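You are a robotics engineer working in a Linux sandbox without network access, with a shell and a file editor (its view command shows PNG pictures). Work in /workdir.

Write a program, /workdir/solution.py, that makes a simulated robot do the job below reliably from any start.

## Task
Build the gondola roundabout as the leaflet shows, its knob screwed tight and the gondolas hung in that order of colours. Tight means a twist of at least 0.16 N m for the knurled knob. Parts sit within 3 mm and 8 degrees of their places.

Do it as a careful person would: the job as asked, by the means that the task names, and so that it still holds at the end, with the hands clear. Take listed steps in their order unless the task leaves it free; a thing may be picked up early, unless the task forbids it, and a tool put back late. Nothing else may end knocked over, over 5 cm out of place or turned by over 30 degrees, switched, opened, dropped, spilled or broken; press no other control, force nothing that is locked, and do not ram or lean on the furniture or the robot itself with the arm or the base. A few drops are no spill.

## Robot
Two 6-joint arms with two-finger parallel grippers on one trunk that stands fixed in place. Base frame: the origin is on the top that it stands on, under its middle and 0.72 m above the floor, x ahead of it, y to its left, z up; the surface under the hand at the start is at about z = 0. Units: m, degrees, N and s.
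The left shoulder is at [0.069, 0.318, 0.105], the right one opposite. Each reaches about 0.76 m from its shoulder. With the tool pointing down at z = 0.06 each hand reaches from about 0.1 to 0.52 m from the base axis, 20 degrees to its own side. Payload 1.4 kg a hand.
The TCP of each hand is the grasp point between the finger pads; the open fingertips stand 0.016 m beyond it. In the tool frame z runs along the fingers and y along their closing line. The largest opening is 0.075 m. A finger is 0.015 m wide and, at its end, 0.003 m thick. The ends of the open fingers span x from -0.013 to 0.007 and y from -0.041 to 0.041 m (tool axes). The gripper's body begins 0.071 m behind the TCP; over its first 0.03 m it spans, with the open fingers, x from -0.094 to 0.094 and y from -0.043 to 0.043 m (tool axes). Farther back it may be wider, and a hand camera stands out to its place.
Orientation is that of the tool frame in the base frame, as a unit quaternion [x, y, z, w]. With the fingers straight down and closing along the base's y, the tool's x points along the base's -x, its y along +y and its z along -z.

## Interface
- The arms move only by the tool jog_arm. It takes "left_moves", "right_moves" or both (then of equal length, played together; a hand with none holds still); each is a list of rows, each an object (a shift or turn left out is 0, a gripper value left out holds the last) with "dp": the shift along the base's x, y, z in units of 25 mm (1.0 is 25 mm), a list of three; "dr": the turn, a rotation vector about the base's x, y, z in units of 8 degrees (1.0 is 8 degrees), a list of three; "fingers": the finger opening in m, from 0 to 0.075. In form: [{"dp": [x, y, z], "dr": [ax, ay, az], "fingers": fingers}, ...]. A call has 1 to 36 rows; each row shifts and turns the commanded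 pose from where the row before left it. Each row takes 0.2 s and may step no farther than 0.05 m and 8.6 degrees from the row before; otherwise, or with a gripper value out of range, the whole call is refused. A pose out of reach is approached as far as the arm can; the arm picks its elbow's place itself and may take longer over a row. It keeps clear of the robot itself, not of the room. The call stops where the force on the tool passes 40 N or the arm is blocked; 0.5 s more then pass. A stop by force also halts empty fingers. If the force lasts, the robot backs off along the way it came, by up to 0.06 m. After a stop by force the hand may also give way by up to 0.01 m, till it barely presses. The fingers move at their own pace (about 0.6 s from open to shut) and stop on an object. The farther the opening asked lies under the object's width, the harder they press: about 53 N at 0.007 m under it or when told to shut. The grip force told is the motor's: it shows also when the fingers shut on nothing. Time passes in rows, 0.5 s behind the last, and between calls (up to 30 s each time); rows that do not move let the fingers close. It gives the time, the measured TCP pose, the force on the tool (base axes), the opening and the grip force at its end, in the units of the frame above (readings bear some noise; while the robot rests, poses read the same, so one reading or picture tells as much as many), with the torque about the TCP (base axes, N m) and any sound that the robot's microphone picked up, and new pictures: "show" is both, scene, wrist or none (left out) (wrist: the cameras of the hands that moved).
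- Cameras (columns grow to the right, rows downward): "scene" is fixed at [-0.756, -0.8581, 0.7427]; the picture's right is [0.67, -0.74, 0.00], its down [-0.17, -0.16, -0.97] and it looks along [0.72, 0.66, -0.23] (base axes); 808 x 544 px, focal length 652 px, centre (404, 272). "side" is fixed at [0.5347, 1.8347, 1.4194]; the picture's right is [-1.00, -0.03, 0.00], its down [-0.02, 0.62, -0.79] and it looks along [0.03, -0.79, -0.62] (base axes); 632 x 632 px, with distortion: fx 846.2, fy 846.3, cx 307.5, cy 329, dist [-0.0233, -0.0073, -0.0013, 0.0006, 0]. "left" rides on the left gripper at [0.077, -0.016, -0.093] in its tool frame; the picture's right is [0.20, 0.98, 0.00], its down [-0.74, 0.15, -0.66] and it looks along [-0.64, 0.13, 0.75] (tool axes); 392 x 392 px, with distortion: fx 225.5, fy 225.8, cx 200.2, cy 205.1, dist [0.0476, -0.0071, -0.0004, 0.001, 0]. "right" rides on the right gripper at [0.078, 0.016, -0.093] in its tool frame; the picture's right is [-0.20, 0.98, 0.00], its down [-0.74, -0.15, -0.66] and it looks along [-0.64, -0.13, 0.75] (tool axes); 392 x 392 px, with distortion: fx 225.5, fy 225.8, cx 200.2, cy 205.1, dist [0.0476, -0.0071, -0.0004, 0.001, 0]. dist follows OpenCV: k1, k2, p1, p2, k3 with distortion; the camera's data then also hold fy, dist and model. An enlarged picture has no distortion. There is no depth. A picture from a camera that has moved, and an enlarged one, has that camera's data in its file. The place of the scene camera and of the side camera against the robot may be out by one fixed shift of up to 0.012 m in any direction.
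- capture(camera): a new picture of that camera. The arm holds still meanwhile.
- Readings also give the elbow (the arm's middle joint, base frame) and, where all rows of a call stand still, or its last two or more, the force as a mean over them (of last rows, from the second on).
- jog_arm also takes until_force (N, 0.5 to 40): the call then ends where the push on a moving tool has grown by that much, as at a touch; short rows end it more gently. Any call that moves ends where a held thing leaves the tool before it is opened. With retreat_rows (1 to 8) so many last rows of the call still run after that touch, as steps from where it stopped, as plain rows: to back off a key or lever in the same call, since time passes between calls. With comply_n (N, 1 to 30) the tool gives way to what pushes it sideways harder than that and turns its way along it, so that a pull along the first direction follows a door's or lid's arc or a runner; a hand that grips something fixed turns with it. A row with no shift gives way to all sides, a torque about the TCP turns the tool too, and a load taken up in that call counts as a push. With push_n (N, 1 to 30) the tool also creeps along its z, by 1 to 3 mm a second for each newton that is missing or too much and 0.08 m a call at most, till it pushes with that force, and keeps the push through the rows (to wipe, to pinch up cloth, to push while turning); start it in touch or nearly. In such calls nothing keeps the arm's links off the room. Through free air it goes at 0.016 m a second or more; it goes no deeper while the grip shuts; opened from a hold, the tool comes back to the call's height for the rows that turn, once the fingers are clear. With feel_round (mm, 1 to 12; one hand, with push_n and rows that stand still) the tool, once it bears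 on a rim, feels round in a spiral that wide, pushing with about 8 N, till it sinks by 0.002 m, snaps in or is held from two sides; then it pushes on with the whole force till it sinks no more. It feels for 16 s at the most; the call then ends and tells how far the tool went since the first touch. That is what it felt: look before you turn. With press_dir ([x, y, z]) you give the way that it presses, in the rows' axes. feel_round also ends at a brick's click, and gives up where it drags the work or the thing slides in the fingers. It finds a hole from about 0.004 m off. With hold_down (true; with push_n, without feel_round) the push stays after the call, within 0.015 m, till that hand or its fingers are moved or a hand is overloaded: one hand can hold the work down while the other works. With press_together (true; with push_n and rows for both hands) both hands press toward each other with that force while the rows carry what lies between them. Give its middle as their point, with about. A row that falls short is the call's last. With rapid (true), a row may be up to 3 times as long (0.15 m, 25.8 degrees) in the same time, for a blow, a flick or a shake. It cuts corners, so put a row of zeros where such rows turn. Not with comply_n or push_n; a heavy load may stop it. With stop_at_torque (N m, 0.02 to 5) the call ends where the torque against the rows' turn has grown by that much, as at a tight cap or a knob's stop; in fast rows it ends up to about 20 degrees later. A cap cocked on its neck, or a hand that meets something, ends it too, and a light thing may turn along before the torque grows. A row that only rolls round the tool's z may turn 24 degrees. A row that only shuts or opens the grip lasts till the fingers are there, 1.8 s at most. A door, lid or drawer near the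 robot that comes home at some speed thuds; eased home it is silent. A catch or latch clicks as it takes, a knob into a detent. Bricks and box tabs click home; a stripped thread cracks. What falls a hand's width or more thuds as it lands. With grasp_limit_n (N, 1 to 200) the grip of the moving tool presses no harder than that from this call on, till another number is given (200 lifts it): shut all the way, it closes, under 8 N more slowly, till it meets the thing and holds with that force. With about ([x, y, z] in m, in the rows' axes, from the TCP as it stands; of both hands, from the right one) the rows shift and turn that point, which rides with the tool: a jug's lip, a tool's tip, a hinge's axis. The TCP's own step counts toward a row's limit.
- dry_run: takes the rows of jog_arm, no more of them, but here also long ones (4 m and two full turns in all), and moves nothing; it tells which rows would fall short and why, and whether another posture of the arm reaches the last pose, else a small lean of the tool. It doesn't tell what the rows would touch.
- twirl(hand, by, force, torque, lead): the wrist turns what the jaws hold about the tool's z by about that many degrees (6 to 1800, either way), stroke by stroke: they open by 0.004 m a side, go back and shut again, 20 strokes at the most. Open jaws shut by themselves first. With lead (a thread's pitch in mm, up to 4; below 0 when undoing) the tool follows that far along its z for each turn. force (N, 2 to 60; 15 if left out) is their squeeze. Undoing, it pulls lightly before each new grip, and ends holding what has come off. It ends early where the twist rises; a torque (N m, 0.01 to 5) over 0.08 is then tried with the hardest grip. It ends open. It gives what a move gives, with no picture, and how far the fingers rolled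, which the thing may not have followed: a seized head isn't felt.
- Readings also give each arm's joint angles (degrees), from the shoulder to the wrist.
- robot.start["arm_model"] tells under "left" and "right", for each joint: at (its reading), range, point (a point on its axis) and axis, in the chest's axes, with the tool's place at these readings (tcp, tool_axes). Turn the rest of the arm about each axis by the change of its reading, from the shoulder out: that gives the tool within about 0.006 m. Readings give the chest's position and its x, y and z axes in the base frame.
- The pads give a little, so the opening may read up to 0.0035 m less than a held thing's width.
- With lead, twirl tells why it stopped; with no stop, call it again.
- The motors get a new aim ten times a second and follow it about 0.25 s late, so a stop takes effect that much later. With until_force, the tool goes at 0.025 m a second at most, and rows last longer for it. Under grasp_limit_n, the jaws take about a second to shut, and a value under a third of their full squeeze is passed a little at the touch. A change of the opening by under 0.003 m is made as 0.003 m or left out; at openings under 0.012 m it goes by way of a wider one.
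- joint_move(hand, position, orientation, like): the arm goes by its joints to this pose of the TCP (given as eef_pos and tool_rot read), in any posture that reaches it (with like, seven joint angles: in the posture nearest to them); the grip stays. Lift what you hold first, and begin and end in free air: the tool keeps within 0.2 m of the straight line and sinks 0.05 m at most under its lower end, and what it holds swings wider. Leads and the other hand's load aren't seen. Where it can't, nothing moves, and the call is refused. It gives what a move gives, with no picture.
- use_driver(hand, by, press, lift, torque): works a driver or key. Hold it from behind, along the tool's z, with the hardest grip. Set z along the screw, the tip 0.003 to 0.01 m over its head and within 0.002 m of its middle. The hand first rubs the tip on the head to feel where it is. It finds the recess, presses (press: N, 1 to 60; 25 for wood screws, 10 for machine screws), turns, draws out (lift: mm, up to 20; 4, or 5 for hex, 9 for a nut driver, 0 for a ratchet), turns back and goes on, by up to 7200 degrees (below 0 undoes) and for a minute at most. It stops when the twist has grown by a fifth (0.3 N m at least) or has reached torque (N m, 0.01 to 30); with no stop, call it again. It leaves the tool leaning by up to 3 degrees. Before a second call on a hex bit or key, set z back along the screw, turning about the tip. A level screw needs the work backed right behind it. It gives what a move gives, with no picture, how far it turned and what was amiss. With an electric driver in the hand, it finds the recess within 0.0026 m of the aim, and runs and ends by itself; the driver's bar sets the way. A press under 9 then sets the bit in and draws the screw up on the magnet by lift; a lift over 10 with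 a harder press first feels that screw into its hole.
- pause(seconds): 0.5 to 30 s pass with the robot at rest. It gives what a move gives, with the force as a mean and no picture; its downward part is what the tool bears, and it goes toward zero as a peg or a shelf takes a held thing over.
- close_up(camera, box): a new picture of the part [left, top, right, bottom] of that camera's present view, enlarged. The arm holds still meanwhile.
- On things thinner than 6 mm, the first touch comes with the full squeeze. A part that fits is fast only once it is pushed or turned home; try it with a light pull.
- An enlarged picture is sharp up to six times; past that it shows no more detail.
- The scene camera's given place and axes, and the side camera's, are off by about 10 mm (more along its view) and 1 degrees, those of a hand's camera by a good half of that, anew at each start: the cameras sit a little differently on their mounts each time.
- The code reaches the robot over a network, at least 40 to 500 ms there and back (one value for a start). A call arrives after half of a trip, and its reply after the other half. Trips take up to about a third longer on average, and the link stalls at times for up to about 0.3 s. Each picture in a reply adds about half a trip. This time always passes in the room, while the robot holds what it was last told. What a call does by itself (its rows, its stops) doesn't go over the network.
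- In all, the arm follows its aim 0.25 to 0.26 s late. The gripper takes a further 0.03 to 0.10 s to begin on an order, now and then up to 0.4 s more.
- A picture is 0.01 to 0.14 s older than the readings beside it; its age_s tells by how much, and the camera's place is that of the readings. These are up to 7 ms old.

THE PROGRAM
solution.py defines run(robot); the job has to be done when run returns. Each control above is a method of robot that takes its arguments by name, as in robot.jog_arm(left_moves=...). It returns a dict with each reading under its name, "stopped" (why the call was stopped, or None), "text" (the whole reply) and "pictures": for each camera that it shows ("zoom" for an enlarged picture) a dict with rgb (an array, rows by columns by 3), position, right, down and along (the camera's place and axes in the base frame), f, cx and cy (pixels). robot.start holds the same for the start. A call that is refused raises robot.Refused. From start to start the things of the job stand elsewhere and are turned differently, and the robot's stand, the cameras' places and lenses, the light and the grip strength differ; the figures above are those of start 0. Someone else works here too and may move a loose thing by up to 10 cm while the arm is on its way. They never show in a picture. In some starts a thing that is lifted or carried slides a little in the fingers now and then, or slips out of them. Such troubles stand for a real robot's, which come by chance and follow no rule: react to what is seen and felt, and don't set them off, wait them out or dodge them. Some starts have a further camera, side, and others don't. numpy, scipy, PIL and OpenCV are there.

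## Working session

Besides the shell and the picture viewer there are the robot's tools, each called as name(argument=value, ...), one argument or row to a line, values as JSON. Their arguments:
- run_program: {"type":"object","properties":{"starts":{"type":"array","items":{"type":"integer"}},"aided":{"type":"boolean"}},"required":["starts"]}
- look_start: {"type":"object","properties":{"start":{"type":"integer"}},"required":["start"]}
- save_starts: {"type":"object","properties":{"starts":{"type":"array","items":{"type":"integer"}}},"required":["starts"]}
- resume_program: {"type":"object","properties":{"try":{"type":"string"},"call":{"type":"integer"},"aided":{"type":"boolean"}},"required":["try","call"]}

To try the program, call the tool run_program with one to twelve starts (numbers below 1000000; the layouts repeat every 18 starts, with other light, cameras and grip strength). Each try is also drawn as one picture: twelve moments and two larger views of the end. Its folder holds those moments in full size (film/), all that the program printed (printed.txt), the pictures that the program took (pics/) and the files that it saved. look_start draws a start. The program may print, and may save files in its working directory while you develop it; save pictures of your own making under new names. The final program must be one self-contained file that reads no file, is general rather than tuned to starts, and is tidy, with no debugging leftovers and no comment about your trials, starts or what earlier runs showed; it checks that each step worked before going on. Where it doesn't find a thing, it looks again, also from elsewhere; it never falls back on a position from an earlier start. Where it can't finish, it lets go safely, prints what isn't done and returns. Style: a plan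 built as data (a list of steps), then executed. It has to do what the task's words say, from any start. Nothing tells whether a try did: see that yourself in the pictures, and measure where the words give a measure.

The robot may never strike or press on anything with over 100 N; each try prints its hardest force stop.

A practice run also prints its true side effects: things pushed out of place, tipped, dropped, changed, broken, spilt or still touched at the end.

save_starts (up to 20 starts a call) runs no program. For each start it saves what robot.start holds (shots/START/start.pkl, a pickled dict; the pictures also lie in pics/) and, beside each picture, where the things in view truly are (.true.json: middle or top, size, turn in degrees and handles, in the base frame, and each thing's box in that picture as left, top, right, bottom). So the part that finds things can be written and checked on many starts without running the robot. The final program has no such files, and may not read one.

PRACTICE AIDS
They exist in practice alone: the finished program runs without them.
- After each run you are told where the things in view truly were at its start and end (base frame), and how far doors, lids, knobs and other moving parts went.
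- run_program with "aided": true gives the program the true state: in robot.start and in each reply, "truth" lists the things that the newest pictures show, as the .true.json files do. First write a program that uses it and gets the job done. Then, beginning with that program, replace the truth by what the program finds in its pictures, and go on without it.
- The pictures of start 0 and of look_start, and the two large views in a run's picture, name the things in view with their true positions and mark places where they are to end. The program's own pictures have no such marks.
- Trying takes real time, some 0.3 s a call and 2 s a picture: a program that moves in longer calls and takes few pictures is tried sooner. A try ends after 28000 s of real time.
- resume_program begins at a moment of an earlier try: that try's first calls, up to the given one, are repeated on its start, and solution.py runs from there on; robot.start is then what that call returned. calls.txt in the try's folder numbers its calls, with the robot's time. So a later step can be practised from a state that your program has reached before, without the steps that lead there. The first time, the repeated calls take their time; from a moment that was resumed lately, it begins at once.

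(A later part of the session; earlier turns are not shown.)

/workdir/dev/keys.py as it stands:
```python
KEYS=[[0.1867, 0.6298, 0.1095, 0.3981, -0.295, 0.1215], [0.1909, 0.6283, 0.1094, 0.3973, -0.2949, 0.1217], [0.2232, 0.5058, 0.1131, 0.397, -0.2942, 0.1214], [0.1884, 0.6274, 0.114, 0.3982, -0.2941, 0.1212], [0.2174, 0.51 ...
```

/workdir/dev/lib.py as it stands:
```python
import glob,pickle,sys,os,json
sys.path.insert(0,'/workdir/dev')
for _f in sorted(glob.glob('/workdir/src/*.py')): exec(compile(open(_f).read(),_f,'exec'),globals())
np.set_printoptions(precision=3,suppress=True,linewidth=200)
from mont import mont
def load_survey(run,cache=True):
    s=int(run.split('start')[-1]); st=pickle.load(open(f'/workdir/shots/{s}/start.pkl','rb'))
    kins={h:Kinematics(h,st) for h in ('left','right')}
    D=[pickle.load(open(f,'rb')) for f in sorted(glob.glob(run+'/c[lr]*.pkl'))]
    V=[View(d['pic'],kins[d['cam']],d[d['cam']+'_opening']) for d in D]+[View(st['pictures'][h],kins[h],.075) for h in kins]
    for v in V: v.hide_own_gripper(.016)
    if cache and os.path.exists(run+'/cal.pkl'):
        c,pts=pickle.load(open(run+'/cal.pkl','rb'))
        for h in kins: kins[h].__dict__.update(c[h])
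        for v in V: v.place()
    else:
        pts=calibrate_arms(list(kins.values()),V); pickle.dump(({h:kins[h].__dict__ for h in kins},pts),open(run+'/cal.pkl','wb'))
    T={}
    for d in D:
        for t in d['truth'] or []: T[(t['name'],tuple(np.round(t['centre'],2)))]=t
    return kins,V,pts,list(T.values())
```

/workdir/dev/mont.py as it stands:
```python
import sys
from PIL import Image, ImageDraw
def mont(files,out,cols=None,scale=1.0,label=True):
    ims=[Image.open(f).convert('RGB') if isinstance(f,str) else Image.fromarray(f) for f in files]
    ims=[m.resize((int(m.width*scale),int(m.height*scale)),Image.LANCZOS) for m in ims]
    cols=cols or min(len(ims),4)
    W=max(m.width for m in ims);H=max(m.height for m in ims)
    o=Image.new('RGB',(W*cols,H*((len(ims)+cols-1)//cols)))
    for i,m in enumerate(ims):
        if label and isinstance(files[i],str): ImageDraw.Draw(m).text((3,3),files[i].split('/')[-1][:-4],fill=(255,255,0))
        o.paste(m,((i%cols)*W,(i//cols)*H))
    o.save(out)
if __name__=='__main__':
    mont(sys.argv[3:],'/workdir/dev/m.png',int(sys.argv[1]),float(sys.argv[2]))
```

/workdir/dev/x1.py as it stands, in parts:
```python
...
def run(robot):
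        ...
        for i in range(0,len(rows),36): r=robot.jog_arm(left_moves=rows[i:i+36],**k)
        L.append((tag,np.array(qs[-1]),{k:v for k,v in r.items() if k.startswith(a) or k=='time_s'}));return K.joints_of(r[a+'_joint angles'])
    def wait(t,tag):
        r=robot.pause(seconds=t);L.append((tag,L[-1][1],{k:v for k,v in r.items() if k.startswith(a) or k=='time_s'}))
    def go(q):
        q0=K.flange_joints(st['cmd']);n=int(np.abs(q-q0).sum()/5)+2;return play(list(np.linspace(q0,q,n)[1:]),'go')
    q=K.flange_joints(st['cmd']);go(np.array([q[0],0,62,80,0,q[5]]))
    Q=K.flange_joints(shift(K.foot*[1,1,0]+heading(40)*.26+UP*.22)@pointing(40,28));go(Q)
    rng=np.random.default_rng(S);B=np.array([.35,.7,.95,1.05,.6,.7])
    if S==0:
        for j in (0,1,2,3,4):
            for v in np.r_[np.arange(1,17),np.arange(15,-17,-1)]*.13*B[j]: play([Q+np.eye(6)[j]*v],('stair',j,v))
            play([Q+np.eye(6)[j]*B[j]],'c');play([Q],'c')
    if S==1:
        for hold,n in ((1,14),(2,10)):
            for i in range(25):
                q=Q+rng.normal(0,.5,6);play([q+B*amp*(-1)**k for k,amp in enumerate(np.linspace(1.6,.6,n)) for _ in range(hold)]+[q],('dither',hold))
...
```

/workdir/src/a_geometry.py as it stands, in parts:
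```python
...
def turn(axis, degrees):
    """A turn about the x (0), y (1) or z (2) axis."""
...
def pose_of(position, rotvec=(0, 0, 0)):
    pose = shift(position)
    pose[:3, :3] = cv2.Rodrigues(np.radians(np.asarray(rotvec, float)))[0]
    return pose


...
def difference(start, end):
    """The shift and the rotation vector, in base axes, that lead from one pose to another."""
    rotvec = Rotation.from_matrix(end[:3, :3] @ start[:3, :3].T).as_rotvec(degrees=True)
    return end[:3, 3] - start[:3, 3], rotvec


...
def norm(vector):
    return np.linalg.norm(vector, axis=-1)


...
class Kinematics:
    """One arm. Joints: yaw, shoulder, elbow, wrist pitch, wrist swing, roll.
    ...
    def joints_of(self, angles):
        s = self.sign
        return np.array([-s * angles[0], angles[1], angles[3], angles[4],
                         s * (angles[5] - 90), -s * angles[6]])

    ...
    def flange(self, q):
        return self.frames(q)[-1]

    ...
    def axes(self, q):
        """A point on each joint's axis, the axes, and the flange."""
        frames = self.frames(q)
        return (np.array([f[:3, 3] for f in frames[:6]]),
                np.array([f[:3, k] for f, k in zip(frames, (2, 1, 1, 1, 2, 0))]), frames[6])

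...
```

run_program(
  starts=[0,1,2,3],
)

```text
start 0: the program ran to its end; ended at 245 s after 252 calls; force stops 0; side effects: none; picture: runs/010_start0/film.png
truly, at the start (base frame, m): roundabout base middle [0.31, 0.345, 0.098], turned -90.0 degrees; toy fir middle [0.444, 0.721, 0.044], turned 26.0 degrees; toy fir middle [0.377, 0.502, 0.044], turned -14.0 degrees; red slalom flag middle [0.415, 0.564, 0.041], turned -90.0 degrees; blue slalom flag middle [0.415, 0.496, 0.041], turned -90.0 degrees; station house middle [0.256, 0.725, 0.024], turned 24.0 degrees; station roof middle [0.23, 0.59, 0.02], turned -90.0 degrees; long mast sleeve middle [0.245, 0.532, 0.027], turned -157.0 degrees; short mast sleeve middle [0.216, -0.194, 0.021], turned 81.0 degrees; bearing ring middle [0.236, -0.018, 0.014], turned 102.0 degrees; lift wheel middle [0.353, -0.212, 0.021], turned 88.0 degrees; red gondola middle [0.454, 0.623, 0.046], turned 91.0 degrees; yellow gondola middle [0.288, 0.048, 0.046], turned -111.0 degrees; blue gondola middle [0.342, 0.653, 0.046], turned -29.0 degrees; green gondola middle [0.283, 0.206, 0.046], turned 71.0 degrees; orange gondola middle [0.311, 0.584, 0.046], turned 113.0 degrees
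truly, at the end (base frame, m): roundabout base middle [0.31, 0.345, 0.098], turned -90.0 degrees; toy fir middle [0.444, 0.721, 0.044], turned 26.0 degrees; toy fir middle [0.377, 0.502, 0.044], turned -14.0 degrees; red slalom flag middle [0.415, 0.564, 0.041], turned -90.0 degrees; blue slalom flag middle [0.415, 0.496, 0.041], turned -90.0 degrees; station house middle [0.256, 0.725, 0.024], turned 24.0 degrees; station roof middle [0.23, 0.59, 0.02], turned -90.0 degrees; long mast sleeve middle [0.245, 0.532, 0.027], turned -157.0 degrees; short mast sleeve middle [0.216, -0.194, 0.021], turned 81.0 degrees; bearing ring middle [0.236, -0.018, 0.014], turned 102.0 degrees; lift wheel middle [0.353, -0.212, 0.021], turned 88.0 degrees; red gondola middle [0.454, 0.623, 0.046], turned 91.0 degrees; yellow gondola middle [0.288, 0.048, 0.046], turned -111.0 degrees; blue gondola middle [0.342, 0.653, 0.046], turned -29.0 degrees; green gondola middle [0.283, 0.206, 0.046], turned 71.0 degrees; orange gondola middle [0.311, 0.584, 0.046], turned 113.0 degrees

start 1: the program crashed; ended at 10 s after 3 calls; force stops 0; side effects: none; picture: runs/010_start1/film.png
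truly, at the start (base frame, m): roundabout base middle [0.26, 0.195, 0.098], turned -90.0 degrees; toy fir middle [0.403, 0.565, 0.044], turned 150.0 degrees; toy fir middle [0.403, 0.482, 0.044], turned -42.0 degrees; red slalom flag middle [0.365, 0.414, 0.041], turned -90.0 degrees; blue slalom flag middle [0.365, 0.346, 0.041], turned -90.0 degrees; station house middle [0.124, 0.555, 0.023], turned -109.0 degrees; station roof middle [0.18, 0.44, 0.02], turned -90.0 degrees; long mast sleeve middle [0.207, 0.337, 0.027], turned -117.0 degrees; short mast sleeve middle [0.192, -0.201, 0.021], turned -66.0 degrees; bearing ring middle [0.151, -0.172, 0.014], turned -78.0 degrees; lift wheel middle [0.285, -0.324, 0.021], turned -93.0 degrees; red gondola middle [0.321, 0.359, 0.046], turned -91.0 degrees; yellow gondola middle [0.253, -0.145, 0.046], turned 25.0 degrees; blue gondola middle [0.258, 0.583, 0.046], turned 151.0 degrees; green gondola middle [0.325, -0.135, 0.046], turned 48.0 degrees; orange gondola middle [0.481, 0.346, 0.017], turned -90.0 degrees
truly, at the end (base frame, m): roundabout base middle [0.26, 0.195, 0.098], turned -90.0 degrees; toy fir middle [0.403, 0.565, 0.044], turned 150.0 degrees; toy fir middle [0.403, 0.482, 0.044], turned -42.0 degrees; red slalom flag middle [0.365, 0.414, 0.041], turned -90.0 degrees; blue slalom flag middle [0.365, 0.346, 0.041], turned -90.0 degrees; station house middle [0.124, 0.555, 0.023], turned -109.0 degrees; station roof middle [0.18, 0.44, 0.02], turned -90.0 degrees; long mast sleeve middle [0.207, 0.337, 0.027], turned -117.0 degrees; short mast sleeve middle [0.192, -0.201, 0.021], turned -66.0 degrees; bearing ring middle [0.151, -0.172, 0.014], turned -78.0 degrees; lift wheel middle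 [0.285, -0.324, 0.021], turned -93.0 degrees; red gondola middle [0.321, 0.359, 0.046], turned -91.0 degrees; yellow gondola middle [0.253, -0.145, 0.046], turned 25.0 degrees; blue gondola middle [0.258, 0.583, 0.046], turned 151.0 degrees; green gondola middle [0.325, -0.135, 0.046], turned 48.0 degrees; orange gondola middle [0.481, 0.346, 0.017], turned -90.0 degrees
Traceback (most recent call last):
  File "solution.py", line 245, in run
    q=Q+rng.normal(0,.5,6);play([q+B*amp*(-1)**k for k,amp in enumerate(np.linspace(1.6,.6,n)) for _ in range(hold)]+[q],('dither',hold))
                           ~~~~^^^^^^^^^^^^^^^^^^^^^^^^^^^^^^^^^^^^^^^^^^^^^^^^^^^^^^^^^^^^^^^^^^^^^^^^^^^^^^^^^^^^^^^^^^^^^^^^^^^^^^^^^^
  File "solution.py", line 229, in play
    for i in range(0,len(rows),36): r=robot.jog_arm(left_moves=rows[i:i+36],**k)
                                      ~~~~~~~~~~~~~^^^^^^^^^^^^^^^^^^^^^^^^^^^^^
Refused: row 2 steps farther than a row can; nothing moved

start 2: the program crashed; ended at 203 s after 188 calls; force stops 0; side effects: none; picture: runs/010_start2/film.png
truly, at the start (base frame, m): roundabout base middle [0.36, 0.145, 0.098], turned -90.0 degrees; toy fir middle [0.519, 0.489, 0.035], turned 86.0 degrees; toy fir middle [0.519, 0.436, 0.035], turned 26.0 degrees; red slalom flag middle [0.465, 0.364, 0.041], turned -90.0 degrees; blue slalom flag middle [0.465, 0.296, 0.041], turned -90.0 degrees; station house middle [0.362, 0.412, 0.024], turned 104.0 degrees; station roof middle [0.28, 0.39, 0.02], turned -90.0 degrees; long mast sleeve middle [0.28, 0.305, 0.027], turned -90.0 degrees; short mast sleeve middle [0.201, -0.275, 0.01], turned 102.0 degrees; bearing ring middle [0.272, -0.323, 0.014], turned -105.0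 degrees; lift wheel middle [0.412, -0.393, 0.021], turned 92.0 degrees; red gondola middle [0.447, 0.461, 0.046], turned -28.0 degrees; yellow gondola middle [0.317, -0.156, 0.046], turned -118.0 degrees; blue gondola middle [0.36, 0.601, 0.017], turned 3.0 degrees; green gondola middle [0.429, -0.21, 0.046], turned 142.0 degrees; orange gondola middle [0.506, 0.376, 0.046], turned -102.0 degrees
truly, at the end (base frame, m): roundabout base middle [0.36, 0.145, 0.098], turned -90.0 degrees; toy fir middle [0.519, 0.489, 0.035], turned 86.0 degrees; toy fir middle [0.519, 0.436, 0.035], turned 26.0 degrees; red slalom flag middle [0.465, 0.364, 0.041], turned -90.0 degrees; blue slalom flag middle [0.465, 0.296, 0.041], turned -90.0 degrees; station house middle [0.362, 0.412, 0.024], turned 104.0 degrees; station roof middle [0.28, 0.39, 0.02], turned -90.0 degrees; long mast sleeve middle [0.28, 0.305, 0.027], turned -90.0 degrees; short mast sleeve middle [0.201, -0.275, 0.01], turned 102.0 degrees; bearing ring middle [0.272, -0.323, 0.014], turned -105.0 degrees; lift wheel middle [0.412, -0.393, 0.021], turned 92.0 degrees; red gondola middle [0.447, 0.461, 0.046], turned -28.0 degrees; yellow gondola middle [0.317, -0.156, 0.046], turned -118.0 degrees; blue gondola middle [0.36, 0.601, 0.017], turned 3.0 degrees; green gondola middle [0.429, -0.21, 0.046], turned 142.0 degrees; orange gondola middle [0.506, 0.376, 0.046], turned -102.0 degrees
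Traceback (most recent call last):
  File "solution.py", line 251, in run
    m=K.joints_of(L[-1][2][a+'_joint angles']);play([m+s*amp*B*sel,m],('pulse',amp*s,sel))
                                               ~~~~^^^^^^^^^^^^^^^^^^^^^^^^^^^^^^^^^^^^^^^
  File "solution.py", line 229, in play
    for i in range(0,len(rows),36): r=robot.jog_arm(left_moves=rows[i:i+36],**k)
                                      ~~~~~~~~~~~~~^^^^^^^^^^^^^^^^^^^^^^^^^^^^^
Refused: row 1 steps farther than a row can; nothing moved

start 3: the program crashed; ended at 24 s after 12 calls; force stops 0; side effects: none; picture: runs/010_start3/film.png
truly, at the start (base frame, m): roundabout base middle [0.26, 0.195, 0.098], turned -90.0 degrees; toy fir middle [0.42, 0.526, 0.035], turned 129.0 degrees; toy fir middle [0.33, 0.568, 0.044], turned 83.0 degrees; red slalom flag middle [0.365, 0.414, 0.041], turned -90.0 degrees; blue slalom flag middle [0.365, 0.346, 0.041], turned -90.0 degrees; station house middle [0.179, 0.554, 0.024], turned 147.0 degrees; station roof middle [0.18, 0.44, 0.02], turned -90.0 degrees; long mast sleeve middle [0.192, 0.378, 0.027], turned 113.0 degrees; short mast sleeve middle [0.2, -0.215, 0.021], turned 64.0 degrees; bearing ring middle [0.144, -0.184, 0.014], turned -103.0 degrees; lift wheel middle [0.31, -0.29, 0.021], turned -90.0 degrees; red gondola middle [0.325, 0.42, 0.046], turned -4.0 degrees; yellow gondola middle [0.059, -0.108, 0.037], turned 59.0 degrees; blue gondola middle [0.265, 0.57, 0.046], turned -117.0 degrees; green gondola middle [0.27, -0.131, 0.046], turned -23.0 degrees; orange gondola middle [0.315, 0.476, 0.046], turned -14.0 degrees
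truly, at the end (base frame, m): roundabout base middle [0.26, 0.195, 0.098], turned -90.0 degrees; toy fir middle [0.42, 0.526, 0.035], turned 129.0 degrees; toy fir middle [0.33, 0.568, 0.044], turned 83.0 degrees; red slalom flag middle [0.365, 0.414, 0.041], turned -90.0 degrees; blue slalom flag middle [0.365, 0.346, 0.041], turned -90.0 degrees; station house middle [0.179, 0.554, 0.024], turned 147.0 degrees; station roof middle [0.18, 0.44, 0.02], turned -90.0 degrees; long mast sleeve middle [0.192, 0.378, 0.027], turned 113.0 degrees; short mast sleeve middle [0.2, -0.215, 0.021], turned 64.0 degrees; bearing ring middle [0.144, -0.184, 0.014], turned -103.0 degrees; lift wheel middle [0.31, -0.29, 0.021], turned -90.0 degrees; red gondola middle [0.325, 0.42, 0.046], turned -4.0 degrees; yellow gondola middle [0.059, -0.108, 0.037], turned 59.0 degrees; blue gondola middle [0.265, 0.57, 0.046], turned -117.0 degrees; green gondola middle [0.27, -0.131, 0.046], turned -23.0 degrees; orange gondola middle [0.315, 0.476, 0.046], turned -14.0 degrees
Traceback (most recent call last):
  File "solution.py", line 254, in run
    q=Q+rng.normal(0,2,6);m=play([q],('move',i%2))
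                            ~~~~^^^^^^^^^^^^^^^^^^
  File "solution.py", line 229, in play
    for i in range(0,len(rows),36): r=robot.jog_arm(left_moves=rows[i:i+36],**k)
                                      ~~~~~~~~~~~~~^^^^^^^^^^^^^^^^^^^^^^^^^^^^^
Refused: row 1 steps farther than a row can; nothing moved
```

```bash
cd /workdir && cat runs/010_start0/log.txt; cat > dev/xa.py <<'E'
from lib import *
def load(run):
    s=int(run.split('start')[-1]);st=pickle.load(open(f'/workdir/shots/{s}/start.pkl','rb'));K=Kinematics('left',st);a='left'
    L=pickle.load(open(run+'/x.pkl','rb'));M=[]
    for t,c,r in L:
        P=pose_of(r[a+'_eef_pos'],Rotation.from_quat(r[a+'_tool_rot']).as_rotvec(degrees=True));m=K.joints_of(r[a+'_joint angles'])
        f=lambda q:np.r_[(q-m)/.035,(difference(K.flange(q),P)[0]-[.0003,0,.00005])/.00008,difference(K.flange(q),P)[1]/.05]
        M.append(least_squares(f,m).x)
    return K,L,np.array([x[1] for x in L]),np.array(M),np.array([x[2][a+'_eef_pos'] for x in L])*1e3
E
python3 - <<'E'
import sys; sys.path.insert(0,'/workdir/dev')
from xa import *
K,L,C,M,P=load('/workdir/runs/010_start0')
print(K.foot)
img=np.full((620,5*380,3),255,np.uint8)
for j in range(5):
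    I=[i for i,x in enumerate(L) if x[0][:2]==('stair',j)]
    o=np.array([190+380*j,310]);S=100 if j else 250
    cv2.line(img,tuple(o-[180,0]),tuple(o+[180,0]),(200,200,200));cv2.line(img,tuple(o-[0,300]),tuple(o+[0,300]),(200,200,200))
    for k in range(6):
      pts=np.c_[(C[I,j]-C[1,j])*.8,-(M[I,k]-C[1,k])]*S+o
      cv2.polylines(img,[pts.astype(np.int32)],False,(0,0,0) if k==j else (200,200,255))
      if k==j:
        for p in pts: cv2.circle(img,tuple(p.astype(int).tolist()),2,(255,0,0),-1)
    print(j,np.diff(M[I,j]).round(2))
from PIL import Image;Image.fromarray(img).save('/workdir/dev/m.png')
E
```

```text
23 can read
/workdir/runs/010_start0 2
[0.06  0.3   0.105]
0 [ 0.    0.    0.    0.11  0.    0.07  0.    0.02  0.    0.    0.01 -0.02  0.1   0.    0.    0.    0.    0.    0.   -0.02 -0.2  -0.07  0.    0.    0.    0.   -0.09  0.    0.    0.   -0.13 -0.07  0.
  0.    0.02  0.    0.   -0.33  0.    0.    0.   -0.1  -0.01 -0.1  -0.01  0.01  0.  ]
1 [ 0.    0.   -0.01  0.02  0.01  0.    0.    0.    0.01  0.    0.    0.    0.   -0.01  0.    0.   -0.01  0.03  0.    0.    0.    0.    0.   -0.    0.    0.   -0.07  0.01  0.    0.03 -0.   -0.01 -0.01
  0.   -0.21  0.    0.02 -0.12  0.    0.   -0.01 -0.66  0.    0.    0.    0.02  0.  ]
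2 [ 0.04 -0.   -0.    0.22  0.15  0.06  0.12  0.22  0.09  0.01  0.14  0.31  0.01  0.    0.16 -0.   -0.01  0.    0.    0.    0.   -0.   -0.   -0.01  0.   -0.03 -0.11 -0.08  0.02 -0.08 -0.16 -0.38 -0.19
  0.02 -0.26  0.02 -0.13 -0.04 -0.11 -0.21 -0.13 -0.26  0.   -0.31  0.   -0.13 -0.19]
3 [-0.    0.    0.05 -0.    0.    0.11  0.21  0.01  0.17  0.02  0.01  0.    0.23  0.3   0.    0.    0.01 -0.01 -0.    0.    0.   -0.01  0.    0.   -0.   -0.04  0.   -0.03  0.   -0.17 -0.06 -0.03 -0.29
 -0.22 -0.1   0.   -0.33  0.   -0.24 -0.01 -0.22 -0.05 -0.03 -0.02 -0.06 -0.57 -0.18]
4 [ 0.    0.    0.01  0.08  0.01 -0.01  0.    0.09  0.   -0.06  0.    0.    0.    0.47  0.06  0.02  0.    0.   -0.01 -0.09  0.    0.    0.    0.01  0.    0.   -0.02 -0.1  -0.   -0.    0.    0.    0.
  0.02  0.    0.   -0.56 -0.01  0.    0.    0.    0.01  0.    0.   -0.04 -0.57 -0.01]
```

View /workdir/dev/m.png

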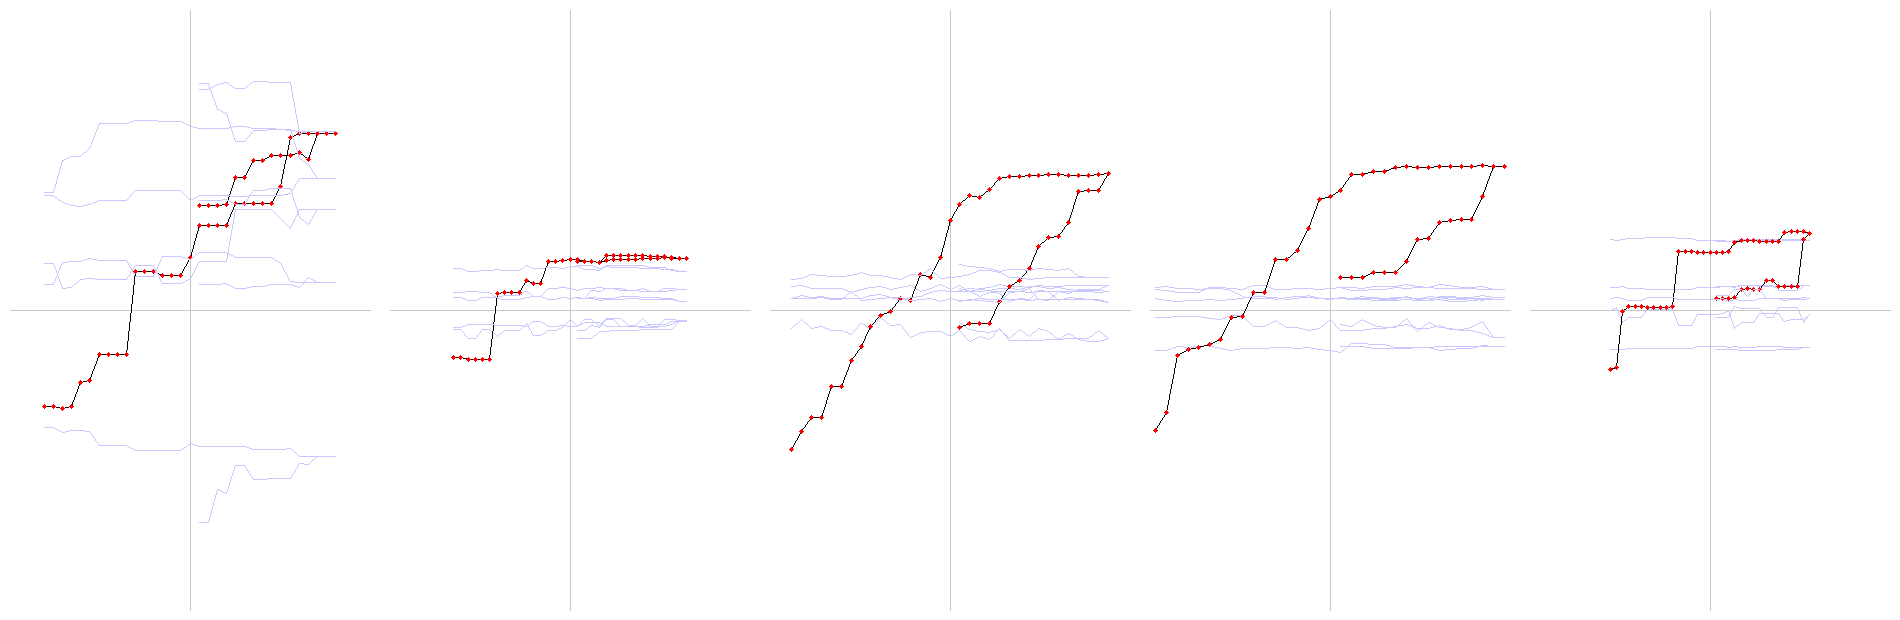

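```bash
cd /workdir && python3 - <<'E'
import sys; sys.path.insert(0,'/workdir/dev')
from xa import *
K,L,C,M,P=load('/workdir/runs/010_start0')
for j in (0,1,4,3):
    I=[i for i,x in enumerate(L) if x[0][:2]==('stair',j)]
    T=[]
    for i in I:
        r=L[i][2];at,ax,fl=K.axes(M[i]);F=np.array(r.get('left_mean force',r['left_contact_force']));T.append(ax[j]@(np.cross(fl[:3,3]-at[j],F)+r['left_torque']))
    print(j,'lag',(C[I,j]-M[I,j]).round(2));print('tau',np.round(T,2));print(''.join('m' if 'left_mean force' in L[i][2] else '.' for i in I), np.diff([L[i][2]['time_s'] for i in I]).round(1)[:20])
E
sed -i 's/^            P=K.flange(q);dp,dr=difference(st\[.cmd.\],P);st\[.cmd.\]=P;rows.append.*/            P=K.flange(q);dp,dr=difference(st["cmd"],P);st["cmd"]=P;n=int(max(norm(dp)\/.049,norm(dr)\/8.5))+1;rows+=[{"dp":(dp\/.025\/n).tolist(),"dr":(dr\/8\/n).tolist()}]*n/' dev/x1.py
sed -i 's/B=np.array(\[.35,.7,.95,1.05,.6,.7\])/B=np.array([.35,.7,-.95,1.05,-.6,.7])/' dev/x1.py; cat src/a_geometry.py dev/keys.py dev/x1.py > solution.py
```

```text
0 lag [-0.37 -0.33 -0.28 -0.24 -0.3  -0.26 -0.28 -0.23 -0.21 -0.16 -0.12 -0.08 -0.01 -0.07 -0.03  0.02 -0.03 -0.07 -0.12 -0.16 -0.19 -0.04 -0.02 -0.06 -0.11 -0.15 -0.2  -0.16 -0.2  -0.25 -0.29 -0.21 -0.19
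 -0.23 -0.28 -0.34 -0.38 -0.43 -0.14 -0.18 -0.23 -0.28 -0.22 -0.26 -0.21 -0.24 -0.3  -0.34]
tau [ 0.27  0.15 -0.04  0.07 -0.09 -0.14  0.02  0.06  0.08  0.2  -0.13  0.05 -0.03  0.01  0.14  0.07 -0.06 -0.15 -0.21  0.07 -0.02 -0.03 -0.07 -0.14  0.02  0.18 -0.01 -0.23 -0.17  0.09 -0.01 -0.05  0.03
 -0.05  0.03  0.18  0.14  0.01  0.22 -0.02  0.19  0.26  0.06 -0.01 -0.2  -0.06  0.18  0.22]
................................................ [0.9 1.  1.  0.9 1.  1.  0.9 1.  0.9 0.9 0.9 1.  0.9 0.9 1.  0.9 1.  0.9 0.9 1. ]
1 lag [-0.39 -0.3  -0.21 -0.11 -0.04  0.04  0.13  0.22  0.32  0.39  0.48  0.57  0.66  0.75  0.85  0.94  0.85  0.76  0.65  0.55  0.46  0.37  0.27  0.18  0.1   0.   -0.09 -0.11 -0.21 -0.3  -0.42 -0.51 -0.58
 -0.66 -0.75 -0.63 -0.72 -0.84 -0.81 -0.9  -0.99 -1.08 -0.5  -0.6  -0.69 -0.78 -0.89 -0.98]
tau [ 0.07 -0.18 -0.01 -0.07 -0.05 -0.05 -0.29 -0.29 -0.2  -0.1  -0.1   0.02 -0.21  0.31 -0.06 -0.33  0.18  0.01  0.03 -0.41 -0.08  0.05 -0.11 -0.25  0.07 -0.09 -0.37 -0.16 -0.09 -0.2   0.28 -0.06 -0.03
 -0.1  -0.01 -0.07  0.1  -0.08 -0.02 -0.05 -0.16  0.07 -0.04  0.4  -0.04  0.01 -0.09  0.15]
................................................ [1.  0.9 1.  0.9 0.9 1.  0.9 0.9 0.9 1.  1.  1.  0.9 1.  0.9 0.9 1.  0.9 0.9 1. ]
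4 lag [-0.04  0.04  0.12  0.19  0.19  0.25  0.34  0.42  0.4   0.48  0.62  0.7   0.78  0.86  0.47  0.49  0.39  0.31  0.23  0.16  0.17  0.09  0.01 -0.07 -0.15 -0.23 -0.31 -0.37 -0.35 -0.42 -0.5  -0.57 -0.65
 -0.73 -0.82 -0.9  -0.98 -0.5  -0.57 -0.65 -0.72 -0.8  -0.89 -0.97 -1.05 -1.08 -0.59 -0.66]
tau [ 0.04 -0.11 -0.07  0.01  0.05 -0.04 -0.01 -0.15 -0.04 -0.03  0.06 -0.01 -0.21 -0.06 -0.03 -0.06 -0.    0.02  0.04 -0.05 -0.05 -0.11 -0.13 -0.28 -0.03 -0.02  0.    0.11  0.08 -0.02 -0.25  0.18 -0.1
 -0.12  0.05 -0.09 -0.03 -0.    0.04  0.04 -0.07  0.08 -0.03  0.1  -0.07 -0.05 -0.12 -0.04]
................................................ [0.9 0.9 1.  1.  0.9 1.  0.9 0.9 1.  0.9 0.9 0.9 1.  0.9 0.9 0.9 1.  0.9 1.  0.9]
3 lag [-0.19 -0.05  0.08  0.17  0.31  0.44  0.47  0.39  0.52  0.49  0.61  0.73  0.87  0.77  0.61  0.74  0.61  0.46  0.34  0.2   0.07 -0.07 -0.2  -0.34 -0.47 -0.61 -0.7  -0.84 -0.95 -1.09 -1.06 -1.14 -1.24
 -1.09 -1.01 -1.05 -1.19 -1.   -1.13 -1.03 -1.16 -1.07 -1.16 -1.26 -1.38 -1.46 -1.02 -0.98]
tau [-0.03  0.08 -0.08 -0.06 -0.02 -0.32 -0.03 -0.31 -0.09 -0.1  -0.09 -0.11 -0.42 -0.18 -0.21 -0.18 -0.22 -0.02  0.01 -0.15 -0.17  0.03 -0.02 -0.23  0.06  0.06 -0.05 -0.14  0.02 -0.12 -0.1  -0.08 -0.07
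 -0.05 -0.14 -0.19  0.08  0.2  -0.02 -0.13 -0.05 -0.07  0.09 -0.22  0.21 -0.06 -0.18 -0.08]
................................................ [0.9 0.9 0.9 0.9 1.  1.  1.1 0.9 1.  0.9 0.9 1.  0.9 0.9 1.  0.9 0.9 0.9 0.9 1. ]
```

run_program(
  starts=[1,2,3],
  aided=true,
)

```text
start 1: the program ran to its end; ended at 222 s after 52 calls; force stops 0; side effects: none; picture: runs/011_start1/film.png
truly, at the start (base frame, m): roundabout base middle [0.26, 0.195, 0.098], turned -90.0 degrees; toy fir middle [0.403, 0.565, 0.044], turned 150.0 degrees; toy fir middle [0.403, 0.482, 0.044], turned -42.0 degrees; red slalom flag middle [0.365, 0.414, 0.041], turned -90.0 degrees; blue slalom flag middle [0.365, 0.346, 0.041], turned -90.0 degrees; station house middle [0.124, 0.555, 0.023], turned -109.0 degrees; station roof middle [0.18, 0.44, 0.02], turned -90.0 degrees; long mast sleeve middle [0.207, 0.337, 0.027], turned -117.0 degrees; short mast sleeve middle [0.192, -0.201, 0.021], turned -66.0 degrees; bearing ring middle [0.151, -0.172, 0.014], turned -78.0 degrees; lift wheel middle [0.285, -0.324, 0.021], turned -93.0 degrees; red gondola middle [0.321, 0.359, 0.046], turned -91.0 degrees; yellow gondola middle [0.253, -0.145, 0.046], turned 25.0 degrees; blue gondola middle [0.258, 0.583, 0.046], turned 151.0 degrees; green gondola middle [0.325, -0.135, 0.046], turned 48.0 degrees; orange gondola middle [0.481, 0.346, 0.017], turned -90.0 degrees
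truly, at the end (base frame, m): roundabout base middle [0.26, 0.195, 0.098], turned -90.0 degrees; toy fir middle [0.403, 0.565, 0.044], turned 150.0 degrees; toy fir middle [0.403, 0.482, 0.044], turned -42.0 degrees; red slalom flag middle [0.365, 0.414, 0.041], turned -90.0 degrees; blue slalom flag middle [0.365, 0.346, 0.041], turned -90.0 degrees; station house middle [0.124, 0.555, 0.023], turned -109.0 degrees; station roof middle [0.18, 0.44, 0.02], turned -90.0 degrees; long mast sleeve middle [0.207, 0.337, 0.027], turned -117.0 degrees; short mast sleeve middle [0.192, -0.201, 0.021], turned -66.0 degrees; bearing ring middle [0.151, -0.172, 0.014], turned -78.0 degrees; lift wheel middle [0.285, -0.324, 0.021], turned -93.0 degrees; red gondola middle [0.321, 0.359, 0.046], turned -91.0 degrees; yellow gondola middle [0.253, -0.145, 0.046], turned 25.0 degrees; blue gondola middle [0.258, 0.583, 0.046], turned 151.0 degrees; green gondola middle [0.325, -0.135, 0.046], turned 48.0 degrees; orange gondola middle [0.481, 0.346, 0.017], turned -90.0 degrees

start 2: the program ran to its end; ended at 210 s after 194 calls; force stops 0; side effects: none; picture: runs/011_start2/film.png
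truly, at the start (base frame, m): roundabout base middle [0.36, 0.145, 0.098], turned -90.0 degrees; toy fir middle [0.519, 0.489, 0.035], turned 86.0 degrees; toy fir middle [0.519, 0.436, 0.035], turned 26.0 degrees; red slalom flag middle [0.465, 0.364, 0.041], turned -90.0 degrees; blue slalom flag middle [0.465, 0.296, 0.041], turned -90.0 degrees; station house middle [0.362, 0.412, 0.024], turned 104.0 degrees; station roof middle [0.28, 0.39, 0.02], turned -90.0 degrees; long mast sleeve middle [0.28, 0.305, 0.027], turned -90.0 degrees; short mast sleeve middle [0.201, -0.275, 0.01], turned 102.0 degrees; bearing ring middle [0.272, -0.323, 0.014], turned -105.0 degrees; lift wheel middle [0.412, -0.393, 0.021], turned 92.0 degrees; red gondola middle [0.447, 0.461, 0.046], turned -28.0 degrees; yellow gondola middle [0.317, -0.156, 0.046], turned -118.0 degrees; blue gondola middle [0.36, 0.601, 0.017], turned 3.0 degrees; green gondola middle [0.429, -0.21, 0.046], turned 142.0 degrees; orange gondola middle [0.506, 0.376, 0.046], turned -102.0 degrees
truly, at the end (base frame, m): roundabout base middle [0.36, 0.145, 0.098], turned -90.0 degrees; toy fir middle [0.519, 0.489, 0.035], turned 86.0 degrees; toy fir middle [0.519, 0.436, 0.035], turned 26.0 degrees; red slalom flag middle [0.465, 0.364, 0.041], turned -90.0 degrees; blue slalom flag middle [0.465, 0.296, 0.041], turned -90.0 degrees; station house middle [0.362, 0.412, 0.024], turned 104.0 degrees; station roof middle [0.28, 0.39, 0.02], turned -90.0 degrees; long mast sleeve middle [0.28, 0.305, 0.027], turned -90.0 degrees; short mast sleeve middle [0.201, -0.275, 0.01], turned 102.0 degrees; bearing ring middle [0.272, -0.323, 0.014], turned -105.0 degrees; lift wheel middle [0.412, -0.393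, 0.021], turned 92.0 degrees; red gondola middle [0.447, 0.461, 0.046], turned -28.0 degrees; yellow gondola middle [0.317, -0.156, 0.046], turned -118.0 degrees; blue gondola middle [0.36, 0.601, 0.017], turned 3.0 degrees; green gondola middle [0.429, -0.21, 0.046], turned 142.0 degrees; orange gondola middle [0.506, 0.376, 0.046], turned -102.0 degrees

start 3: the program ran to its end; ended at 214 s after 135 calls; force stops 0; side effects: none; picture: runs/011_start3/film.png
truly, at the start (base frame, m): roundabout base middle [0.26, 0.195, 0.098], turned -90.0 degrees; toy fir middle [0.42, 0.526, 0.035], turned 129.0 degrees; toy fir middle [0.33, 0.568, 0.044], turned 83.0 degrees; red slalom flag middle [0.365, 0.414, 0.041], turned -90.0 degrees; blue slalom flag middle [0.365, 0.346, 0.041], turned -90.0 degrees; station house middle [0.179, 0.554, 0.024], turned 147.0 degrees; station roof middle [0.18, 0.44, 0.02], turned -90.0 degrees; long mast sleeve middle [0.192, 0.378, 0.027], turned 113.0 degrees; short mast sleeve middle [0.2, -0.215, 0.021], turned 64.0 degrees; bearing ring middle [0.144, -0.184, 0.014], turned -103.0 degrees; lift wheel middle [0.31, -0.29, 0.021], turned -90.0 degrees; red gondola middle [0.325, 0.42, 0.046], turned -4.0 degrees; yellow gondola middle [0.059, -0.108, 0.037], turned 59.0 degrees; blue gondola middle [0.265, 0.57, 0.046], turned -117.0 degrees; green gondola middle [0.27, -0.131, 0.046], turned -23.0 degrees; orange gondola middle [0.315, 0.476, 0.046], turned -14.0 degrees
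truly, at the end (base frame, m): roundabout base middle [0.26, 0.195, 0.098], turned -90.0 degrees; toy fir middle [0.42, 0.526, 0.035], turned 129.0 degrees; toy fir middle [0.33, 0.568, 0.044], turned 83.0 degrees; red slalom flag middle [0.365, 0.414, 0.041], turned -90.0 degrees; blue slalom flag middle [0.365, 0.346, 0.041], turned -90.0 degrees; station house middle [0.179, 0.554, 0.024], turned 147.0 degrees; station roof middle [0.18, 0.44, 0.02], turned -90.0 degrees; long mast sleeve middle [0.192, 0.378, 0.027], turned 113.0 degrees; short mast sleeve middle [0.2, -0.215, 0.021], turned 64.0 degrees; bearing ring middle [0.144, -0.184, 0.014], turned -103.0 degrees; lift wheel middle [0.31, -0.29, 0.021], turned -90.0 degrees; red gondola middle [0.325, 0.42, 0.046], turned -4.0 degrees; yellow gondola middle [0.059, -0.108, 0.037], turned 59.0 degrees; blue gondola middle [0.265, 0.57, 0.046], turned -117.0 degrees; green gondola middle [0.27, -0.131, 0.046], turned -23.0 degrees; orange gondola middle [0.315, 0.476, 0.046], turned -14.0 degrees
```

```bash
cd /workdir && python3 - <<'E'
import sys; sys.path.insert(0,'/workdir/dev')
from xa import *
K,L,C,M,P=load('/workdir/runs/011_start1')
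for h in (1,2):
    I=[i for i,x in enumerate(L) if x[0]==('dither',h)]
    E=M[I]-C[I];D=P[I]-np.array([K.flange(c)[:3,3] for c in C[I]])*1e3;D=D@turn(2,40)[:3,:3]
    print('dither',h,E.mean(0),E.std(0),D.mean(0),D.std(0),np.diff([L[i][2]['time_s'] for i in I]).mean())
K,L,C,M,P=load('/workdir/runs/011_start2')
for rep in (0,1):
  for amp in (1.,1.2,1.4,1.7,2.,2.5):
    print(amp,end=': ')
    for j in range(5):
        I=[i for i,x in enumerate(L) if x[0][0]=='pulse' and abs(x[0][1])==amp and x[0][2][j] and (sum(x[0][2])==6)==rep]
        print(' '.join('%4d'%round(100*(M[i,j]-M[i-1,j])) for i in I),end=' |')
    print()
K,L,C,M,P=load('/workdir/runs/011_start3')
for i,x in enumerate(L):
    if x[0][0]=='move': print();print('move',end=' ')
    elif i>2: print(x[0] if isinstance(x[0],str) else 'w%.1f'%x[0][1],'%.1f'%norm(P[i]-P[i-1]),end='; ')
E
```

```text
dither 1 [ 0.144  0.061  0.155  0.048 -0.011  0.2  ] [0.133 0.172 0.228 0.132 0.26  0.166] [-0.238  0.64  -1.121] [0.841 1.051 1.258] 3.6500000000000004
dither 2 [-0.056  0.4   -0.132  0.033 -0.014  0.028] [0.197 0.204 0.163 0.133 0.105 0.205] [ 1.209 -0.414 -0.98 ] [1.026 0.824 0.346] 4.854166666666666
1.0:    1    7    2   -6    5   -1   -8    1 |   1    0    1    1    1   -1    0   -1 |  -1   -1    0   -1   11   -1    1    0 | -15    0    0    0    0   -1    0    0 |  -6    1   -4    1    1    1    3    8 |
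1.2:   -2   -2   -3   -3   -4   -6   -7   -2 |   0    1    0    1   -1   -1    0   -1 |   0    0   -1    0   28   21    0   23 |   0    0    0    0   -3    1   -1    0 |  -6   -6   -7   -9    2    8    8   25 |
1.4:   -4    0   -3    6   -1    7    2   -1 |   0    2    0    2    0    1    2    1 |   0    1    0   -1   22   22   19   40 |   7   11    7   17  -20  -12  -16  -13 | -11  -21  -11  -14   12    7   25   13 |
1.7:    7    4  -14    6    2   -3   -4  -16 |   6    1   11    0   -4   -1    1    2 |   3   -3   -2   -1   60   49   27   61 |  22   29   17   24  -23  -37  -33  -36 | -14  -19   -7   -6   16   20    0   18 |
2.0:    1   -4   -3   -4  -14   13   -7    1 |  43   44   44   61   -1   -1    1   -2 | -22  -10    1  -11   31   50   62   18 |  31   29   42   29  -28  -31  -31  -40 | -18  -13  -16  -12   22   31   10   22 |
2.5:   -3    9    7    3  -12   -9  -13    1 |  92   58   79   81    4  -13  -18   -2 | -39  -33  -49  -72   77   95   81   89 |  78   62   70   66  -77  -74  -62  -49 | -27  -29  -21  -21   49   31   30   31 |
1.0:    5   -3   -9   -1    0   -2    1    2 |   1   -1   -4    1   -2    0    1   -1 |   0    0    1   -2    3    0   -1    0 |   7    1   18    5   -4    0   -1    1 |  -2   -1    3   -1    0    8   -1    1 |
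1.2:    8    2   -7    6   -7   -4   -2   -1 |   3    2   -2    2   -1   -1    0   -1 |  -4   -1    5   -2    1    0    0    1 |  14    8   23    9    0   -1    0    0 |  -2    2    3   -4   11    8   12    3 |
1.4:   -6   10   -1    4  -10    3    2   -1 |   8   30   -1   15   -4    2    2   -4 |   3  -10    2   -1   14   17    1   16 |  21   26   15   23  -15  -22   -8  -19 |  -3   -5    2   -6    8    2    0    5 |
1.7:    5    2    0    8    0   -8  -13    2 |  22   30   17   12    4   -1   -2    0 | -16  -24  -11    1   23   22   18    4 |  38   39   44   26  -33  -16  -19  -11 |  -4   -3    0   -1    0    5    6   10 |
2.0:    8   -3   13    6   -1   -4  -13    1 |  26   34   42   32   -6    2   -7   -2 | -40  -28  -44  -30   39   10   38   29 |  69   52   57   48  -46  -18  -34  -32 |  -9  -12  -20  -11    9    3   33   -2 |
2.5:   10   18   15    6   -4  -14   -1  -10 |  47   68   54   65  -18   -5   -9   -2 | -68  -73  -59  -77   59   39   48   40 |  95   78   71   86  -62  -51  -49  -45 | -37  -30  -31  -31   30   19   23   19 |

move w0.5 1.3; w0.5 0.0; w1.0 0.0; w2.0 0.0; w4.0 0.0; still 0.0; still 0.0; still 0.0; 
move relax 0.7; w0.5 0.0; w0.5 0.0; w1.0 0.0; w2.0 0.4; w4.0 0.0; still 0.0; still 0.0; still 0.0; 
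move w0.5 3.1; w0.5 0.0; w1.0 0.0; w2.0 0.0; w4.0 0.0; still 0.0; still 0.0; still 0.0; 
move relax 1.8; w0.5 0.0; w0.5 0.0; w1.0 0.0; w2.0 0.0; w4.0 0.0; still 0.0; still 0.0; still 0.0; 
move w0.5 2.0; w0.5 0.0; w1.0 0.0; w2.0 0.0; w4.0 0.1; still 0.0; still 0.0; still 0.0; 
move relax 1.2; w0.5 0.0; w0.5 0.0; w1.0 0.0; w2.0 0.0; w4.0 0.0; still 0.0; still 0.0; still 0.0; 
move w0.5 1.7; w0.5 0.0; w1.0 0.0; w2.0 0.0; w4.0 0.0; still 0.0; still 0.0; still 0.0; 
move relax 2.0; w0.5 0.1; w0.5 0.0; w1.0 0.0; w2.0 0.0; w4.0 0.0; still 0.0; still 0.0; still 0.0; 
move w0.5 0.3; w0.5 0.0; w1.0 0.0; w2.0 0.0; w4.0 0.0; still 0.0; still 0.0; still 0.0; 
move relax 1.4; w0.5 0.1; w0.5 0.0; w1.0 0.0; w2.0 0.0; w4.0 0.0; still 0.0; still 0.0; still 0.0; 
move w0.5 1.7; w0.5 0.0; w1.0 0.0; w2.0 0.0; w4.0 0.0; still 0.0; still 0.0; still 0.0; 
move relax 0.8; w0.5 0.1; w0.5 0.0; w1.0 0.0; w2.0 0.0; w4.0 0.0; still 0.0; still 0.0; still 0.0; 
move w0.5 2.1; w0.5 0.0; w1.0 0.0; w2.0 0.0; w4.0 0.0; still 0.0; still 0.0; still 0.0; 
move relax 1.9; w0.5 0.3; w0.5 0.0; w1.0 0.0; w2.0 0.0; w4.0 0.0; still 0.0; still 0.0; still 0.0; 
```

```bash
cd /workdir && python3 dev/mont.py 3 1.5 runs/009_start0/{mast,hole,plate,knob_a,knob_b,gondola_b}.png
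```

```text
Traceback (most recent call last):
  File "/workdir/dev/mont.py", line 14, in <module>
    mont(sys.argv[3:],'/workdir/dev/m.png',int(sys.argv[1]),float(sys.argv[2]))
    ~~~~^^^^^^^^^^^^^^^^^^^^^^^^^^^^^^^^^^^^^^^^^^^^^^^^^^^^^^^^^^^^^^^^^^^^^^^
  File "/workdir/dev/mont.py", line 4, in mont
    ims=[Image.open(f).convert('RGB') if isinstance(f,str) else Image.fromarray(f) for f in files]
         ~~~~~~~~~~^^^
FileNotFoundError: [Errno 2] No such file or directory: 'runs/009_start0/plate.png'
```

View /workdir/dev/m.png

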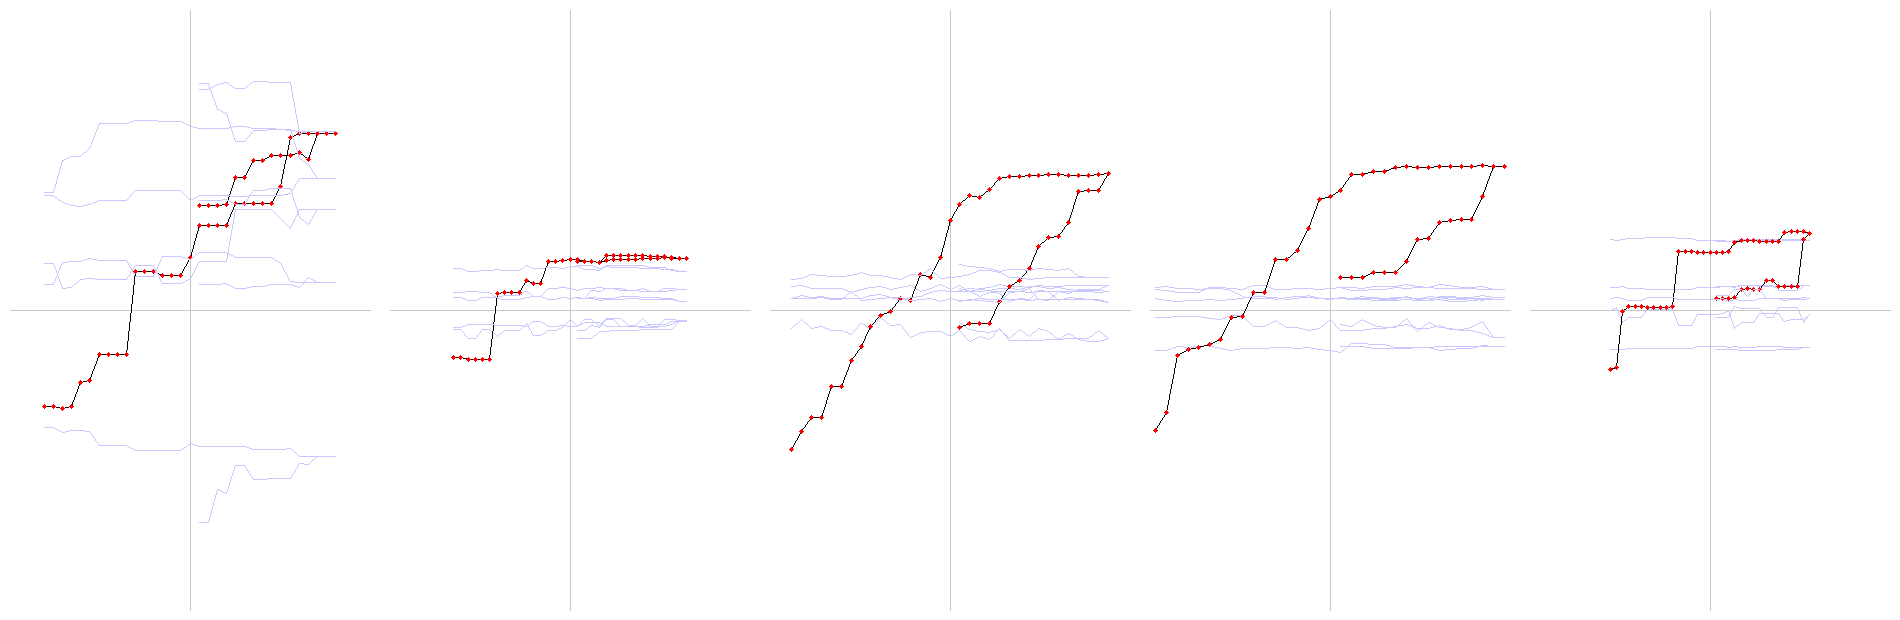

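```bash
cd /workdir && python3 dev/mont.py 3 1.3 runs/009_start0/{mast,hole,hole_f,knob_a,knob_b,gondola_b}.png
```

```text
(no output)
```

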